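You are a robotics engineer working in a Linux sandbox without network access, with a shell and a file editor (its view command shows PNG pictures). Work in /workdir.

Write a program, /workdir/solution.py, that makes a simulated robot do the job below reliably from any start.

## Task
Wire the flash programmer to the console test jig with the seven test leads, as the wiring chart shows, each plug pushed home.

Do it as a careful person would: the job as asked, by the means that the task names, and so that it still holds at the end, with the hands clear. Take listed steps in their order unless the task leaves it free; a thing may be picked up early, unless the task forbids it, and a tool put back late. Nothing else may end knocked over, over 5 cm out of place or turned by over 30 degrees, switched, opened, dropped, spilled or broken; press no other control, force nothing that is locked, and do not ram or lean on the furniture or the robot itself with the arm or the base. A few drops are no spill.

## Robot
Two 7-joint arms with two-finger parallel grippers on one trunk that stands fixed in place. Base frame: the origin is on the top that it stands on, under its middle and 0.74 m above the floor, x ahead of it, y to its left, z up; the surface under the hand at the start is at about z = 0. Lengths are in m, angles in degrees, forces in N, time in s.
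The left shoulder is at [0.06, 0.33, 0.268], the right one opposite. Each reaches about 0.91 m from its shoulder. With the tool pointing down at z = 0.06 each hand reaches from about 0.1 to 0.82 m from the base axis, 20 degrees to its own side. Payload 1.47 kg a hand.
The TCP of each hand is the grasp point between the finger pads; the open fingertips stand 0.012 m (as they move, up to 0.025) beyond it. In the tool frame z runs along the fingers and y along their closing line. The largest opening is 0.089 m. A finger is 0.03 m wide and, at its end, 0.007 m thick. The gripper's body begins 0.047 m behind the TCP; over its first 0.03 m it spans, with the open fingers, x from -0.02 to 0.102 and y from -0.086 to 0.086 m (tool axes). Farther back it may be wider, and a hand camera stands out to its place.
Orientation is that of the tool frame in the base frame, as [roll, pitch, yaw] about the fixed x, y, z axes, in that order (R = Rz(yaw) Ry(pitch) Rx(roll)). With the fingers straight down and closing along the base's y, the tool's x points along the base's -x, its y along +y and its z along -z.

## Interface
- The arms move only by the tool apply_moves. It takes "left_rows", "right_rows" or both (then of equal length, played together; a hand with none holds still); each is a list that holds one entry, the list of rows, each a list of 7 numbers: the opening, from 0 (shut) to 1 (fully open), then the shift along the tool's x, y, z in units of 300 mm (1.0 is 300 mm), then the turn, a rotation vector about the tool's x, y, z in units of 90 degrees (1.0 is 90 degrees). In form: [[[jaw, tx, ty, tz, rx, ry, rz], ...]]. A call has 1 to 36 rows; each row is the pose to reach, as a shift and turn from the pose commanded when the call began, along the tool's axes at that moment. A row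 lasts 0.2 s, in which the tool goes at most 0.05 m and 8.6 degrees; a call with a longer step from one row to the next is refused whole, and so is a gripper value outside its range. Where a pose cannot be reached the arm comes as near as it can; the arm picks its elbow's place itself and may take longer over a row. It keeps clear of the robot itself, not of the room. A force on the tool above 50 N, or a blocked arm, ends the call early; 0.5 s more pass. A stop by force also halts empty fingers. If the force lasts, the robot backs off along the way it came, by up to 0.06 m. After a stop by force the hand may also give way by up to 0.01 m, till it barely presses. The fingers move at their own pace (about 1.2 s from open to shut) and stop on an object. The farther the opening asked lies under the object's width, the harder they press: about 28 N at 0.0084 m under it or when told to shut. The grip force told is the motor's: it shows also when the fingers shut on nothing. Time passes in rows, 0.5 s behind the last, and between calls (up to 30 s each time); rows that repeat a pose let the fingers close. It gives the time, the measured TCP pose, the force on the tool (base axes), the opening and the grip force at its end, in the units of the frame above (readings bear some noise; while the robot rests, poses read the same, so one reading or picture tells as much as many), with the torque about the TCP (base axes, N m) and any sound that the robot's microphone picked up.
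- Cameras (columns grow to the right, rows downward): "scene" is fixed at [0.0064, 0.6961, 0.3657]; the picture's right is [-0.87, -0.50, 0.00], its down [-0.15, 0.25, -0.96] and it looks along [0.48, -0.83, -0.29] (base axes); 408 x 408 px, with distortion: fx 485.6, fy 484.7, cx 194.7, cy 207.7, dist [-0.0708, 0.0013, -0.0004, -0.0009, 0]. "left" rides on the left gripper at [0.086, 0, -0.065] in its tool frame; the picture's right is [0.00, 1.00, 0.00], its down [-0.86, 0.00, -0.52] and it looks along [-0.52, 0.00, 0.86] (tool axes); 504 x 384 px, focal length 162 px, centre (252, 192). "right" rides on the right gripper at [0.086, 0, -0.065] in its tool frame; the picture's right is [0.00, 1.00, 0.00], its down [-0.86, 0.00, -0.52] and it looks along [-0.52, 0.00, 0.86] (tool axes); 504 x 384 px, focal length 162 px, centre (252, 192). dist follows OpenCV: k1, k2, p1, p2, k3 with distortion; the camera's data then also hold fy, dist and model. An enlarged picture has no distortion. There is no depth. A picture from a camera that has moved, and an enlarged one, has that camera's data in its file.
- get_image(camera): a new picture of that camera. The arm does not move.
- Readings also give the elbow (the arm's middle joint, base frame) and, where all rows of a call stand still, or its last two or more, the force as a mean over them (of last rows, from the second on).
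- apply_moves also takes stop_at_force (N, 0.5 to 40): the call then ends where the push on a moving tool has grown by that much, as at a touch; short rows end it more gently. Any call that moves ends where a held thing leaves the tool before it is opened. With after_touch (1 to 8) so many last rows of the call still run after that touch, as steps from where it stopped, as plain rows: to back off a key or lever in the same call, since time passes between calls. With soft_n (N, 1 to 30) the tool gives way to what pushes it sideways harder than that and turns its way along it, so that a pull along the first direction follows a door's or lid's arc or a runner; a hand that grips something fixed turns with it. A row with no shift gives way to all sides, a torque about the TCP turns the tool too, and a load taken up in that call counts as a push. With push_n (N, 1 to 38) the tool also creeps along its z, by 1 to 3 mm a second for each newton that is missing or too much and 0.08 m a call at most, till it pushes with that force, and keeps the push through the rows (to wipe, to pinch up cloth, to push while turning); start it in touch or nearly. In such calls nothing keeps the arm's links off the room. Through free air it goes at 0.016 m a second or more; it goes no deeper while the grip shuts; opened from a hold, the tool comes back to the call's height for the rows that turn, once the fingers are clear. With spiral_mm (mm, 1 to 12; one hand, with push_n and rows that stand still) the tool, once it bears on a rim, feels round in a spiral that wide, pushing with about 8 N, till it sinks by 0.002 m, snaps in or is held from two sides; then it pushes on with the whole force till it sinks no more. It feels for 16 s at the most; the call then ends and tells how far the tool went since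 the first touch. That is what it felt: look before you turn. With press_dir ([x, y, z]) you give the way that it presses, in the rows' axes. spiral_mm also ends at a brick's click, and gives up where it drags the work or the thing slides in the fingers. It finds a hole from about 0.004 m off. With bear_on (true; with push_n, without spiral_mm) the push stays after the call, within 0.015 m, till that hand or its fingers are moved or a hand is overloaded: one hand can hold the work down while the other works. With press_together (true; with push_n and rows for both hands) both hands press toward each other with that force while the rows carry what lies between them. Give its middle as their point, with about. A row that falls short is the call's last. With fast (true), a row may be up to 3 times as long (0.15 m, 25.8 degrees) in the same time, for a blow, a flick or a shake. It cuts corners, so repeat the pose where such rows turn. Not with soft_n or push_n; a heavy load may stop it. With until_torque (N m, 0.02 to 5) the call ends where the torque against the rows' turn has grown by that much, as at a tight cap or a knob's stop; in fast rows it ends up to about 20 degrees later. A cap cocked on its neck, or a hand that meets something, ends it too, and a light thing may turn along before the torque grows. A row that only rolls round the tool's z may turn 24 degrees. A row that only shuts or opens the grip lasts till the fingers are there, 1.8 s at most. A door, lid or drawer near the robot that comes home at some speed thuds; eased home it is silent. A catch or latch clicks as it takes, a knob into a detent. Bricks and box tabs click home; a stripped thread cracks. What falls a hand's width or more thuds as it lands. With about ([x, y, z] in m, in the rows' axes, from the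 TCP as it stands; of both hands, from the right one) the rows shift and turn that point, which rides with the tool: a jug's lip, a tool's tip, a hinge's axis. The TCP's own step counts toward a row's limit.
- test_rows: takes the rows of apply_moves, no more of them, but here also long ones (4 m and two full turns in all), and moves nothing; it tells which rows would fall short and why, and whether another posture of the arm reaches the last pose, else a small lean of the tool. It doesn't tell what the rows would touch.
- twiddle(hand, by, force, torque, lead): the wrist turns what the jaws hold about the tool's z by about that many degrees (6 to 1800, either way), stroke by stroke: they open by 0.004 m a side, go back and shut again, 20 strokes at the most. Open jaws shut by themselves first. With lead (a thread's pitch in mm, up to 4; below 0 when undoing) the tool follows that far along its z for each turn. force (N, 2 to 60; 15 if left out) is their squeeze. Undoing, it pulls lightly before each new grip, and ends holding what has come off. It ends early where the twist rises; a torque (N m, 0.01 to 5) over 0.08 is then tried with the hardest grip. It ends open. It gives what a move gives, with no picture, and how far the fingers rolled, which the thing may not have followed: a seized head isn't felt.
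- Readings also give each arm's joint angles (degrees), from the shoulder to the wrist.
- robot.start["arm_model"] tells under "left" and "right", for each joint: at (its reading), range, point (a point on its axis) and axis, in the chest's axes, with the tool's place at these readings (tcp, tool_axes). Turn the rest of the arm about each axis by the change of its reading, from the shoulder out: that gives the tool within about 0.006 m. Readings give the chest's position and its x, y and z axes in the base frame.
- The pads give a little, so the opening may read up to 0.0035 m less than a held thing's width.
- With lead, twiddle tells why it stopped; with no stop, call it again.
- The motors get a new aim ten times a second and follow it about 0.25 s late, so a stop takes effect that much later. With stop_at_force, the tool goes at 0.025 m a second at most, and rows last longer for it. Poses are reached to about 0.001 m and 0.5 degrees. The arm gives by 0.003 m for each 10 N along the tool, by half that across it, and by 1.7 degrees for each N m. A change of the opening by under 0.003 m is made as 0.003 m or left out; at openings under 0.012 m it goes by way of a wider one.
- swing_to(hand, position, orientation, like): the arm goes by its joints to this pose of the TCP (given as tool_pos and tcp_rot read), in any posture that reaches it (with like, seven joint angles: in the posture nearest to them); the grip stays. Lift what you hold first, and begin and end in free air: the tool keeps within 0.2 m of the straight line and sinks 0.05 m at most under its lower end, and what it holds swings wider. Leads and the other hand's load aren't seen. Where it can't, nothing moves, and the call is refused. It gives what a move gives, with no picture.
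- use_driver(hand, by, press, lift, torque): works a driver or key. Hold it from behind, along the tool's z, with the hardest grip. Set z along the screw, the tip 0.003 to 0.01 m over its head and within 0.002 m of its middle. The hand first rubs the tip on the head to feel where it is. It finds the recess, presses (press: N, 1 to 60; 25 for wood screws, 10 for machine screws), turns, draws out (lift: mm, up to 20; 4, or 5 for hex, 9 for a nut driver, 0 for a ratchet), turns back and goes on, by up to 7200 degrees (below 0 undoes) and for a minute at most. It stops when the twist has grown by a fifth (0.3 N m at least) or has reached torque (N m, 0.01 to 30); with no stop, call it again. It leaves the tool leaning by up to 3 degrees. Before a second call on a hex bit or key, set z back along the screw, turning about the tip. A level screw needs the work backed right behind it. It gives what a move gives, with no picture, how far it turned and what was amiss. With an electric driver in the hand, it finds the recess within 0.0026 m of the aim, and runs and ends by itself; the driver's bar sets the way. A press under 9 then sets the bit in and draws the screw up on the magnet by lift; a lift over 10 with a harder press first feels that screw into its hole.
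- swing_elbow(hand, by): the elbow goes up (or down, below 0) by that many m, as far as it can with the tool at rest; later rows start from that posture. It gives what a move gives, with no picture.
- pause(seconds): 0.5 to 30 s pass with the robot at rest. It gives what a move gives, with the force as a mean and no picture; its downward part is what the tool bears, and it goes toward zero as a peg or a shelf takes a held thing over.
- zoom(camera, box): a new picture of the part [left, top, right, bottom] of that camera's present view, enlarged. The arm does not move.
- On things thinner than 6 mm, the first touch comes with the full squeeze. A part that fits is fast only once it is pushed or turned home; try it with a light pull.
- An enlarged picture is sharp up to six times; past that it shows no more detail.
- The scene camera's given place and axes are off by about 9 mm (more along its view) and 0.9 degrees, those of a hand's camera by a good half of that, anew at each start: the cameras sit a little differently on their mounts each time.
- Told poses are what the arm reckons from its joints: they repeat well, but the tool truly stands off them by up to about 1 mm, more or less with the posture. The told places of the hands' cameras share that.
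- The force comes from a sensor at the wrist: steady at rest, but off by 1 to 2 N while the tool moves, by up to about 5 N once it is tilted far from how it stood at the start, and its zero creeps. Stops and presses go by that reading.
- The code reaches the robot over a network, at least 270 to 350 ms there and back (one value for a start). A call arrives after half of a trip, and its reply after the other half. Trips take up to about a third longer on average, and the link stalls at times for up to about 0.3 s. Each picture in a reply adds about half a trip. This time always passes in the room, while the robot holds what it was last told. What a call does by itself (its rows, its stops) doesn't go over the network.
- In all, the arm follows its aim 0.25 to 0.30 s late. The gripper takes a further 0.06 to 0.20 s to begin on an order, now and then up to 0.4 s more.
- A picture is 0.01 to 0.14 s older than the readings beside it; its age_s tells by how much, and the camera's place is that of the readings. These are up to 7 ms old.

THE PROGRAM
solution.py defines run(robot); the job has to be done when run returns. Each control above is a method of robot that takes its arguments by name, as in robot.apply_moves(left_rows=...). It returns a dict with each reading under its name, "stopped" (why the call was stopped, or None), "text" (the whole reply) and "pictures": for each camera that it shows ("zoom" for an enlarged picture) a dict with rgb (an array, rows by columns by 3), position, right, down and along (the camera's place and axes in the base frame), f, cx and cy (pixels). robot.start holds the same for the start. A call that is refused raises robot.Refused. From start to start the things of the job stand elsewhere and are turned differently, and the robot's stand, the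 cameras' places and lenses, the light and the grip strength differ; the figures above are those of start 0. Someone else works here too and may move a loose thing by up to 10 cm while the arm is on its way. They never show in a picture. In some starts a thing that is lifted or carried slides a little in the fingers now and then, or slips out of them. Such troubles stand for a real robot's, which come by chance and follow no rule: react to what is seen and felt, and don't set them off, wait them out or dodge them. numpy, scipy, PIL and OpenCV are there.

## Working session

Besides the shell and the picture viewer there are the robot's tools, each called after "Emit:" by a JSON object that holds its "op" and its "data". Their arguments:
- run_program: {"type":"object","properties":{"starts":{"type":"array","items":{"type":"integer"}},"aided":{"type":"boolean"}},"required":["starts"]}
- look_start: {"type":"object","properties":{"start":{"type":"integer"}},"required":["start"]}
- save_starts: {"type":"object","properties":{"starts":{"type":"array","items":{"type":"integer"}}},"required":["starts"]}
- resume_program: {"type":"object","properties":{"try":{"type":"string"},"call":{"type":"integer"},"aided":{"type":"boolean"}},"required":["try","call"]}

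Start 0 reads:
time: 0.0
left_tool_pos: [0.5387, 0.0855, 0.3426]
left_tcp_rot: [-180.0, 0.0, -180.0]
left_wrist_force: [0.0, 0.0, 0.0]
left_ft_torque: [0.0, 0.0, 0.0]
left_grip_width: 0.0889
left_gripper_force: 0.0
left_joint angles: [48.7, 13.3, -25.6, 82.9, 5.7, 85.0, -156.8]
left_elbow: [0.152, 0.2601, 0.542]
right_tool_pos: [0.4041, -0.2265, 0.2813]
right_tcp_rot: [-180.0, 0.2, -180.0]
right_wrist_force: [0.0, 0.0, 0.0]
right_ft_torque: [0.0, 0.0, 0.0]
right_grip_width: 0.0889
right_gripper_force: 0.0
right_joint angles: [76.9, -37.5, -46.9, 129.4, -27.0, 79.4, -138.1]
right_elbow: [0.0639, -0.485, 0.5221]
chest position: [-0.0001, -0.0001, 0.268]
chest axes: [[1.0, 0.0004, 0.0], [-0.0004, 1.0, 0.0], [0.0, 0.0, 1.0]]
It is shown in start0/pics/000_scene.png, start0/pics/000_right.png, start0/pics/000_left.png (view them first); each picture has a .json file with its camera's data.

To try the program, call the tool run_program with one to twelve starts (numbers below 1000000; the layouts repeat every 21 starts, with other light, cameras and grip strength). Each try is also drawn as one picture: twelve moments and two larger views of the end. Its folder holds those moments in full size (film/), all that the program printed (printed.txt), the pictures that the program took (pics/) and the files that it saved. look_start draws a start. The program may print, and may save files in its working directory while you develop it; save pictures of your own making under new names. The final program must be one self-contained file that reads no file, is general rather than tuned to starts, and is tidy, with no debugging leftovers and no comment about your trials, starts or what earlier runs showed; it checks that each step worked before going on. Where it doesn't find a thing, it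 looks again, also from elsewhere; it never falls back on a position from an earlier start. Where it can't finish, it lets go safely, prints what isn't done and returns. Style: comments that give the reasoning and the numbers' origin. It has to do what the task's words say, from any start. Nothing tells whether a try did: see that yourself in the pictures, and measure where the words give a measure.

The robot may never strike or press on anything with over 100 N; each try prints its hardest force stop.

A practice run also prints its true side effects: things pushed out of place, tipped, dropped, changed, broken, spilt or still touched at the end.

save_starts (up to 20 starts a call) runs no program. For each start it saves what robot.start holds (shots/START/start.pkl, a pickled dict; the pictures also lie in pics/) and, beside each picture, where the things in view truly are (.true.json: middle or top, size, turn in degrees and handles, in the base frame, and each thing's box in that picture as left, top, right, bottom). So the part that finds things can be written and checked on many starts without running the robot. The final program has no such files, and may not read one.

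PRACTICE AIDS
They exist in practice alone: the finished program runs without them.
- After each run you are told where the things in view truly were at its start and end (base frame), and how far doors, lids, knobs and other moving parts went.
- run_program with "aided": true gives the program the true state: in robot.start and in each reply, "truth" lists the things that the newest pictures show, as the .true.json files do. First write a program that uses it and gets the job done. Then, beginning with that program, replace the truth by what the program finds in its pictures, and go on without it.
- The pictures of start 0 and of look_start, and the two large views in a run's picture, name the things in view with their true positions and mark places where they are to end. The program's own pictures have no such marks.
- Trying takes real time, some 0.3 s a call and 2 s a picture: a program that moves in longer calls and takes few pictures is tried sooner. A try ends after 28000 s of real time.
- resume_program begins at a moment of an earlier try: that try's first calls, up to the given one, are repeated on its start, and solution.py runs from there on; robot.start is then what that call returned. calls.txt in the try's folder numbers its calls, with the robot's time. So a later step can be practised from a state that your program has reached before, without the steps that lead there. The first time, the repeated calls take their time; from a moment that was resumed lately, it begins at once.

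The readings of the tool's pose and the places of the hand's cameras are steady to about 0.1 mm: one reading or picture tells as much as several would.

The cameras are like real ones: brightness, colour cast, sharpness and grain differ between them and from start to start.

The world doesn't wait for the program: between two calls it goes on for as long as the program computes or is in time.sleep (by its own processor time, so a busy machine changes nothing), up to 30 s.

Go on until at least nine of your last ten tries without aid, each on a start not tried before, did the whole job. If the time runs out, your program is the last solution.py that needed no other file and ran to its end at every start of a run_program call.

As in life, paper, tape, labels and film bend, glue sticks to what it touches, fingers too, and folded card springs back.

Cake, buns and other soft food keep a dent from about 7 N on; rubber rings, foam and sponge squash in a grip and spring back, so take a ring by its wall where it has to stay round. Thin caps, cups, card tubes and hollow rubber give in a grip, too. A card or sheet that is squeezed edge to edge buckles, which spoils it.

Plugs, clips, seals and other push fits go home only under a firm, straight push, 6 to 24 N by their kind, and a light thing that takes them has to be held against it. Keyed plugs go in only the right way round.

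```bash
cd /workdir; ls -laR . | head -50; cat start0/pics/*.json; nproc; free -g; python3 -c "import cv2, scipy, numpy; print(cv2.__version__, scipy.__version__, numpy.__version__)"; pip list 2>/dev/null
```

```text
.:
total 16
drwxr-xr-x  4 agent agent 4096 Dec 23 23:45 .
drwxr-xr-x 22 root  root  4096 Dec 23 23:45 ..
drwxr-xr-x  2 agent agent 4096 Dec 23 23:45 pics
drwxr-xr-x  3 agent agent 4096 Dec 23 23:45 start0

./pics:
total 8
drwxr-xr-x 2 agent agent 4096 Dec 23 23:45 .
drwxr-xr-x 4 agent agent 4096 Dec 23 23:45 ..

./start0:
total 12
drwxr-xr-x 3 agent agent 4096 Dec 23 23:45 .
drwxr-xr-x 4 agent agent 4096 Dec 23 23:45 ..
drwxr-xr-x 2 agent agent 4096 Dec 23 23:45 pics

./start0/pics:
total 880
drwxr-xr-x 2 agent agent   4096 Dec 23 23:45 .
drwxr-xr-x 3 agent agent   4096 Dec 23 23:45 ..
-rw-r--r-- 1 agent agent    194 Jan  1  1970 000_left.json
-rw-r--r-- 1 agent agent 332266 Jan  1  1970 000_left.png
-rw-r--r-- 1 agent agent    196 Jan  1  1970 000_right.json
-rw-r--r-- 1 agent agent 260283 Jan  1  1970 000_right.png
-rw-r--r-- 1 agent agent    279 Jan  1  1970 000_scene.json
-rw-r--r-- 1 agent agent 280241 Jan  1  1970 000_scene.png
{"position": [0.4524, 0.0853, 0.4071], "right": [-0.0026, 1.0, 0.0005], "down": [0.8558, 0.002, 0.5173], "along": [0.5173, 0.0017, -0.8558], "f": 162.0, "cx": 252.0, "cy": 192.0, "age_s": 0.042}{"position": [0.3173, -0.2263, 0.3454], "right": [-0.0017, 1.0, 0.0002], "down": [0.8546, 0.0013, 0.5194], "along": [0.5194, 0.0011, -0.8546], "f": 162.0, "cx": 252.0, "cy": 192.0, "age_s": 0.021}{"position": [0.0064, 0.6961, 0.3657], "right": [-0.8669, -0.4986, 0.0], "down": [-0.1462, 0.2542, -0.9561], "along": [0.4766, -0.8288, -0.2932], "f": 485.6, "cx": 194.7, "cy": 207.7, "fy": 484.7, "dist": [-0.0708, 0.0013, -0.0004, -0.0009, 0],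 "model": "radial", "age_s": 0.044}2
               total        used        free      shared  buff/cache   available
Mem:               3           0           3           0           0           3
Swap:              0           0           0
4.12.0 1.16.1 2.3.5
```

View /workdir/start0/pics/000_scene.png

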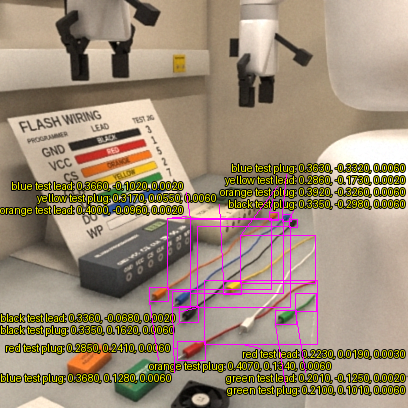

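View /workdir/start0/pics/000_right.png

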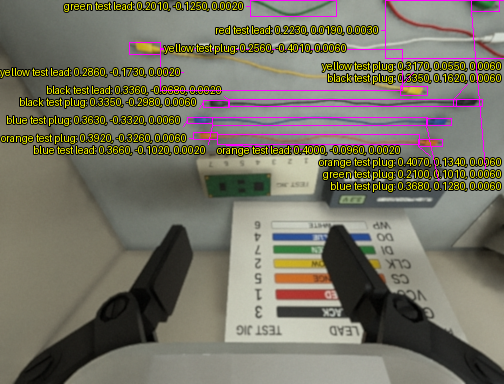

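View /workdir/start0/pics/000_left.png

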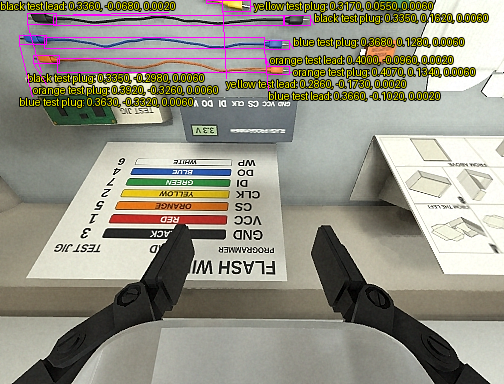

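Emit:
{"op": "save_starts", "data": {"starts": [0,1,2,3,4,5,6,7,8,9,10,11,12,13,14,15,16,17,18,19]}}

```text
shots/0: start.pkl, pics/000_scene.true.json, pics/000_right.true.json, pics/000_left.true.json
shots/1: start.pkl, pics/000_scene.true.json, pics/000_right.true.json, pics/000_left.true.json
shots/2: start.pkl, pics/000_scene.true.json, pics/000_right.true.json, pics/000_left.true.json
shots/3: start.pkl, pics/000_scene.true.json, pics/000_right.true.json, pics/000_left.true.json
shots/4: start.pkl, pics/000_scene.true.json, pics/000_right.true.json, pics/000_left.true.json
shots/5: start.pkl, pics/000_scene.true.json, pics/000_right.true.json, pics/000_left.true.json
shots/6: start.pkl, pics/000_scene.true.json, pics/000_right.true.json, pics/000_left.true.json
shots/7: start.pkl, pics/000_scene.true.json, pics/000_right.true.json, pics/000_left.true.json
shots/8: start.pkl, pics/000_scene.true.json, pics/000_right.true.json, pics/000_left.true.json
shots/9: start.pkl, pics/000_scene.true.json, pics/000_right.true.json, pics/000_left.true.json
shots/10: start.pkl, pics/000_scene.true.json, pics/000_right.true.json, pics/000_left.true.json
shots/11: start.pkl, pics/000_scene.true.json, pics/000_right.true.json, pics/000_left.true.json
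shots/12: start.pkl, pics/000_scene.true.json, pics/000_right.true.json, pics/000_left.true.json
shots/13: start.pkl, pics/000_scene.true.json, pics/000_right.true.json, pics/000_left.true.json
shots/14: start.pkl, pics/000_scene.true.json, pics/000_right.true.json, pics/000_left.true.json
shots/15: start.pkl, pics/000_scene.true.json, pics/000_right.true.json, pics/000_left.true.json
shots/16: start.pkl, pics/000_scene.true.json, pics/000_right.true.json, pics/000_left.true.json
shots/17: start.pkl, pics/000_scene.true.json, pics/000_right.true.json, pics/000_left.true.json
shots/18: start.pkl, pics/000_scene.true.json, pics/000_right.true.json, pics/000_left.true.json
shots/19: start.pkl, pics/000_scene.true.json, pics/000_right.true.json, pics/000_left.true.json
```

```bash
cd /workdir; ls shots/0/pics; cat shots/0/pics/000_scene.true.json; echo; cat shots/0/pics/000_left.true.json; python3 -c "
import pickle
d=pickle.load(open('shots/0/start.pkl','rb'))
for k,v in d.items():
    if k!='pictures': print(k,':',v)
    else:
        for c,p in v.items(): print(c,{a:(b if a!='rgb' else b.shape) for a,b in p.items()})
"
```

```text
000_left.json
000_left.png
000_left.true.json
000_right.json
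000_right.png
000_right.true.json
000_scene.json
000_scene.png
000_scene.true.json
{"time_s": 0.0, "things": [{"name": "black test lead", "centre": [0.336, -0.068, 0.002], "corners": [[0.335, 0.14, 0.006], [0.335, -0.276, 0.006], [0.335, -0.276, 0.006], [0.335, 0.14, 0.006]], "top_z": 0.006, "box": [197, 226, 290, 307]}, {"name": "black test plug", "centre": [0.335, 0.162, 0.006], "size": [0.011, 0.011, 0.048], "yaw": 96.0, "tilt": 90, "foot_top_z": [0.0, 0.011], "box": [179, 306, 198, 322]}, {"name": "black test plug", "centre": [0.335, -0.298, 0.006], "size": [0.011, 0.011, 0.048], "yaw": 73.0, "tilt": 90, "foot_top_z": [0.0, 0.011], "box": [289, 219, 297, 227]}, {"name": "red test lead", "centre": [0.223, 0.019, 0.003], "corners": [[0.172, -0.181, 0.006], [0.172, -0.181, 0.006], [0.28, 0.219, 0.006], [0.28, 0.219, 0.006]], "top_z": 0.006, "box": [204, 280, 317, 344]}, {"name": "red test plug", "centre": [0.285, 0.241, 0.006], "size": [0.011, 0.011, 0.048], "yaw": 34.0, "tilt": 90, "foot_top_z": [0.0, 0.011], "box": [177, 341, 205, 360]}, {"name": "orange test lead", "centre": [0.4, -0.096, 0.002], "corners": [[0.393, -0.304, 0.006], [0.393, -0.304, 0.006], [0.407, 0.112, 0.006], [0.407, 0.112, 0.006]], "top_z": 0.006, "box": [167, 218, 271, 289]}, {"name": "orange test plug", "centre": [0.407, 0.134, 0.006], "size": [0.011, 0.011, 0.048], "yaw": 85.0, "tilt": 90, "foot_top_z": [0.0, 0.011], "box": [149, 287, 168, 301]}, {"name": "orange test plug", "centre": [0.392, -0.326, 0.006], "size": [0.011, 0.011, 0.048], "yaw": 99.0, "tilt": 90, "foot_top_z": [0.0, 0.011], "box": [269, 212, 278, 220]}, {"name": "yellow test lead", "centre": [0.286, -0.173, 0.002], "corners": [[0.259, -0.379, 0.006], [0.259, -0.379, 0.006], [0.314, 0.033, 0.006], [0.314, 0.033, 0.006]], "top_z":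 0.006, "box": [240, 235, 315, 283]}, {"name": "yellow test plug", "centre": [0.317, 0.055, 0.006], "size": [0.011, 0.011, 0.048], "yaw": 61.0, "tilt": 90, "foot_top_z": [0.0, 0.011], "box": [223, 281, 241, 294]}, {"name": "yellow test plug", "centre": [0.256, -0.401, 0.006], "size": [0.011, 0.011, 0.048], "yaw": 83.0, "tilt": 90, "foot_top_z": [0.0, 0.011]}, {"name": "green test lead", "centre": [0.201, -0.125, 0.002], "corners": [[0.204, 0.08, 0.006], [0.2, -0.33, 0.006], [0.2, -0.33, 0.006], [0.204, 0.08, 0.006]], "top_z": 0.006, "box": [295, 293, 316, 311]}, {"name": "green test plug", "centre": [0.21, 0.101, 0.006], "size": [0.011, 0.011, 0.048], "yaw": 106.0, "tilt": 90, "foot_top_z": [0.0, 0.011], "box": [275, 310, 296, 324]}, {"name": "blue test lead", "centre": [0.366, -0.102, 0.002], "corners": [[0.368, 0.106, 0.006], [0.363, -0.31, 0.006], [0.363, -0.31, 0.006], [0.368, 0.106, 0.006]], "top_z": 0.006, "box": [190, 219, 283, 293]}, {"name": "blue test plug", "centre": [0.368, 0.128, 0.006], "size": [0.011, 0.011, 0.048], "yaw": 102.0, "tilt": 90, "foot_top_z": [0.0, 0.011], "box": [172, 291, 190, 307]}, {"name": "blue test plug", "centre": [0.363, -0.332, 0.006], "size": [0.011, 0.011, 0.048], "yaw": 83.0, "tilt": 90, "foot_top_z": [0.0, 0.011], "box": [282, 214, 291, 221]}]}
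{"time_s": 0.0, "things": [{"name": "black test lead", "centre": [0.336, -0.068, 0.002], "corners": [[0.335, 0.14, 0.006], [0.335, -0.276, 0.006], [0.335, -0.276, 0.006], [0.335, 0.14, 0.006]], "top_z": 0.006, "box": [53, 15, 284, 25]}, {"name": "black test plug", "centre": [0.335, 0.162, 0.006], "size": [0.011, 0.011, 0.048], "yaw": 96.0, "tilt": 90, "foot_top_z": [0.0, 0.011], "box": [283, 15, 310, 25]}, {"name": "black test plug", "centre": [0.335, -0.298, 0.006], "size": [0.011, 0.011, 0.048], "yaw": 73.0, "tilt": 90, "foot_top_z": [0.0, 0.011], "box": [27, 13, 56, 24]}, {"name": "red test lead", "centre": [0.223, 0.019, 0.003], "corners": [[0.172, -0.181, 0.006], [0.172, -0.181, 0.006], [0.28, 0.219, 0.006], [0.28, 0.219, 0.006]], "top_z": 0.006}, {"name": "red test plug", "centre": [0.285, 0.241, 0.006], "size": [0.011, 0.011, 0.048], "yaw": 34.0, "tilt": 90, "foot_top_z": [0.0, 0.011]}, {"name": "orange test lead", "centre": [0.4, -0.096, 0.002], "corners": [[0.393, -0.304, 0.006], [0.393, -0.304, 0.006], [0.407, 0.112, 0.006], [0.407, 0.112, 0.006]], "top_z": 0.006, "box": [57, 58, 266, 72]}, {"name": "orange test plug", "centre": [0.407, 0.134, 0.006], "size": [0.011, 0.011, 0.048], "yaw": 85.0, "tilt": 90, "foot_top_z": [0.0, 0.011], "box": [266, 66, 289, 74]}, {"name": "orange test plug", "centre": [0.392, -0.326, 0.006], "size": [0.011, 0.011, 0.048], "yaw": 99.0, "tilt": 90, "foot_top_z": [0.0, 0.011], "box": [33, 55, 59, 63]}, {"name": "yellow test lead", "centre": [0.286, -0.173, 0.002], "corners": [[0.259, -0.379, 0.006], [0.259, -0.379, 0.006], [0.314, 0.033, 0.006], [0.314, 0.033, 0.006]], "top_z": 0.006, "box": [206, 0, 222, 3]}, {"name": "yellow test plug", "centre": [0.317, 0.055, 0.006], "size": [0.011, 0.011, 0.048], "yaw": 61.0, "tilt": 90, "foot_top_z":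 [0.0, 0.011], "box": [222, 0, 250, 11]}, {"name": "yellow test plug", "centre": [0.256, -0.401, 0.006], "size": [0.011, 0.011, 0.048], "yaw": 83.0, "tilt": 90, "foot_top_z": [0.0, 0.011]}, {"name": "green test lead", "centre": [0.201, -0.125, 0.002], "corners": [[0.204, 0.08, 0.006], [0.2, -0.33, 0.006], [0.2, -0.33, 0.006], [0.204, 0.08, 0.006]], "top_z": 0.006}, {"name": "green test plug", "centre": [0.21, 0.101, 0.006], "size": [0.011, 0.011, 0.048], "yaw": 106.0, "tilt": 90, "foot_top_z": [0.0, 0.011]}, {"name": "blue test lead", "centre": [0.366, -0.102, 0.002], "corners": [[0.368, 0.106, 0.006], [0.363, -0.31, 0.006], [0.363, -0.31, 0.006], [0.368, 0.106, 0.006]], "top_z": 0.006, "box": [44, 37, 264, 48]}, {"name": "blue test plug", "centre": [0.368, 0.128, 0.006], "size": [0.011, 0.011, 0.048], "yaw": 102.0, "tilt": 90, "foot_top_z": [0.0, 0.011], "box": [264, 40, 289, 49]}, {"name": "blue test plug", "centre": [0.363, -0.332, 0.006], "size": [0.011, 0.011, 0.048], "yaw": 83.0, "tilt": 90, "foot_top_z": [0.0, 0.011], "box": [19, 35, 46, 44]}]}stopped : None
text : time: 0.0
left_tool_pos: [0.5387, 0.0855, 0.3426]
left_tcp_rot: [-180.0, 0.0, -180.0]
left_wrist_force: [0.0, 0.0, 0.0]
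left_ft_torque: [0.0, 0.0, 0.0]
left_grip_width: 0.0889
left_gripper_force: 0.0
left_joint angles: [48.7, 13.3, -25.6, 82.9, 5.7, 85.0, -156.8]
left_elbow: [0.152, 0.2601, 0.542]
right_tool_pos: [0.4041, -0.2265, 0.2813]
right_tcp_rot: [-180.0, 0.2, -180.0]
right_wrist_force: [0.0, 0.0, 0.0]
right_ft_torque: [0.0, 0.0, 0.0]
right_grip_width: 0.0889
right_gripper_force: 0.0
right_joint angles: [76.9, -37.5, -46.9, 129.4, -27.0, 79.4, -138.1]
right_elbow: [0.0639, -0.485, 0.5221]
chest position: [-0.0001, -0.0001, 0.268]
chest axes: [[1.0, 0.0004, 0.0], [-0.0004, 1.0, 0.0], [0.0, 0.0, 1.0]]
time : 0.0
left_tool_pos : [0.5387, 0.0855, 0.3426]
left_tcp_rot : [-180.0, 0.0, -180.0]
left_wrist_force : [0.0, 0.0, 0.0]
left_ft_torque : [0.0, 0.0, 0.0]
left_grip_width : 0.0889
left_gripper_force : 0.0
left_joint angles : [48.7, 13.3, -25.6, 82.9, 5.7, 85.0, -156.8]
left_elbow : [0.152, 0.2601, 0.542]
right_tool_pos : [0.4041, -0.2265, 0.2813]
right_tcp_rot : [-180.0, 0.2, -180.0]
right_wrist_force : [0.0, 0.0, 0.0]
right_ft_torque : [0.0, 0.0, 0.0]
right_grip_width : 0.0889
right_gripper_force : 0.0
right_joint angles : [76.9, -37.5, -46.9, 129.4, -27.0, 79.4, -138.1]
right_elbow : [0.0639, -0.485, 0.5221]
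chest position : [-0.0001, -0.0001, 0.268]
chest axes : [[1.0, 0.0004, 0.0], [-0.0004, 1.0, 0.0], [0.0, 0.0, 1.0]]
scene {'position': array([0.0064, 0.6961, 0.3657]), 'right': array([-0.8669, -0.4986,  0.    ]), 'down': array([-0.1462,  0.2542, -0.9561]), 'along': array([ 0.4766, -0.8288, -0.2932]), 'f': 485.6, 'cx': 194.7, 'cy': 207.7, 'fy': 484.7, 'dist': array([-0.0708,  0.0013, -0.0004, -0.0009,  0.    ]), 'model': 'radial', 'age_s': 0.044, 'rgb': (408, 408, 3)}
right {'position': array([ 0.3173, -0.2263,  0.3454]), 'right': array([-1.7e-03,  1.0e+00,  2.0e-04]), 'down': array([0.8546, 0.0013, 0.5194]), 'along': array([ 0.5194,  0.0011, -0.8546]), 'f': 162.0, 'cx': 252.0, 'cy': 192.0, 'age_s': 0.021, 'rgb': (384, 504, 3)}
left {'position': array([0.4524, 0.0853, 0.4071]), 'right': array([-2.6e-03,  1.0e+00,  5.0e-04]), 'down': array([0.8558, 0.002 , 0.5173]), 'along': array([ 0.5173,  0.0017, -0.8558]), 'f': 162.0, 'cx': 252.0, 'cy': 192.0, 'age_s': 0.042, 'rgb': (384, 504, 3)}
arm_model : {'left': {'at': [48.74, 13.33, -25.63, 82.94, 5.75, 84.99, -156.76], 'range': [[-175.0, 175.0], [-116.0, 118.0], [-175.0, 175.0], [-3.0, 181.0], [-175.0, 175.0], [-95.0, 178.0], [-175.0, 175.0]], 'point': [[0.06, 0.33, 0.0], [0.06, 0.33, 0.0], [0.1045, 0.2792, 0.2851], [0.152, 0.2596, 0.2742], [0.4687, 0.1153, 0.3214], [0.4687, 0.1153, 0.3214], [0.5386, 0.0853, 0.2244]], 'axis': [[0.0, 0.0, -1.0], [0.7517, 0.6595, 0.0], [-0.152, 0.1733, -0.9731], [0.4002, 0.911, 0.0997], [-0.9156, 0.3927, 0.0867], [0.3942, 0.919, 0.0], [-0.0006, 0.0003, 1.0]], 'slides': [False, False, False, False, False, False, False], 'tcp': [0.5387, 0.0853, 0.0746], 'tool_axes': [[-1.0, -0.0004, -0.0006], [-0.0004, 1.0, -0.0003], [0.0006, -0.0003, -1.0]]}, 'right': {'at': [76.92, -37.47, -46.89, 129.39, -26.98,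 79.39, -138.05], 'range': [[-175.0, 175.0], [-116.0, 118.0], [-175.0, 175.0], [-3.0, 181.0], [-175.0, 175.0], [-95.0, 178.0], [-175.0, 175.0]], 'point': [[0.06, -0.33, 0.0], [0.06, -0.33, 0.0], [0.0197, -0.5036, 0.2326], [0.0634, -0.4845, 0.2544], [0.3468, -0.2772, 0.2599], [0.3468, -0.2772, 0.2599], [0.4036, -0.2265, 0.1631]], 'axis': [[0.0, 0.0, 1.0], [-0.9741, 0.2263, 0.0], [-0.1376, -0.5926, 0.7937], [-0.5346, 0.719, 0.4441], [0.7317, 0.6567, -0.1823], [-0.6682, 0.7439, -0.0022], [0.0028, -0.0005, -1.0]], 'slides': [False, False, False, False, False, False, False], 'tcp': [0.4041, -0.2266, 0.0133], 'tool_axes': [[-1.0, 0.0003, -0.0028], [0.0003, 1.0, -0.0005], [0.0028, -0.0005, -1.0]]}}
```

Emit:
{"op": "save_starts", "data": {"starts": [20,21,22,23,42,43,63]}}

```text
shots/20: start.pkl, pics/000_scene.true.json, pics/000_right.true.json, pics/000_left.true.json
shots/21: start.pkl, pics/000_scene.true.json, pics/000_right.true.json, pics/000_left.true.json
shots/22: start.pkl, pics/000_scene.true.json, pics/000_right.true.json, pics/000_left.true.json
shots/23: start.pkl, pics/000_scene.true.json, pics/000_right.true.json, pics/000_left.true.json
shots/42: start.pkl, pics/000_scene.true.json, pics/000_right.true.json, pics/000_left.true.json
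shots/43: start.pkl, pics/000_scene.true.json, pics/000_right.true.json, pics/000_left.true.json
shots/63: start.pkl, pics/000_scene.true.json, pics/000_right.true.json, pics/000_left.true.json
```

```bash
cd /workdir; mkdir -p dev view; cat > dev/mont.py <<'E'
import pickle, numpy as np, cv2, sys
def load(s): return pickle.load(open(f'/workdir/shots/{s}/start.pkl','rb'))
def mont(ims, cols, labels=None):
    h=max(i.shape[0] for i in ims); w=max(i.shape[1] for i in ims)
    rows=(len(ims)+cols-1)//cols
    M=np.zeros((rows*h,cols*w,3),np.uint8)
    for k,i in enumerate(ims):
        i=i.copy()
        if labels: cv2.putText(i,str(labels[k]),(5,20),0,0.7,(255,0,255),2)
        M[k//cols*h:k//cols*h+i.shape[0],k%cols*w:k%cols*w+i.shape[1]]=i
    return M
def save(n,M): cv2.imwrite(f'/workdir/view/{n}.png',M[...,::-1] if M.ndim==3 else M)
if __name__=='__main__':
  for cam in ['scene','left','right']:
    for a in (0,12):
        ss=list(range(a,a+12))
        save(f'{cam}{a}',mont([load(s)['pictures'][cam]['rgb'] for s in ss],4,ss))
E
python3 dev/mont.py
```

```text
(no output)
```

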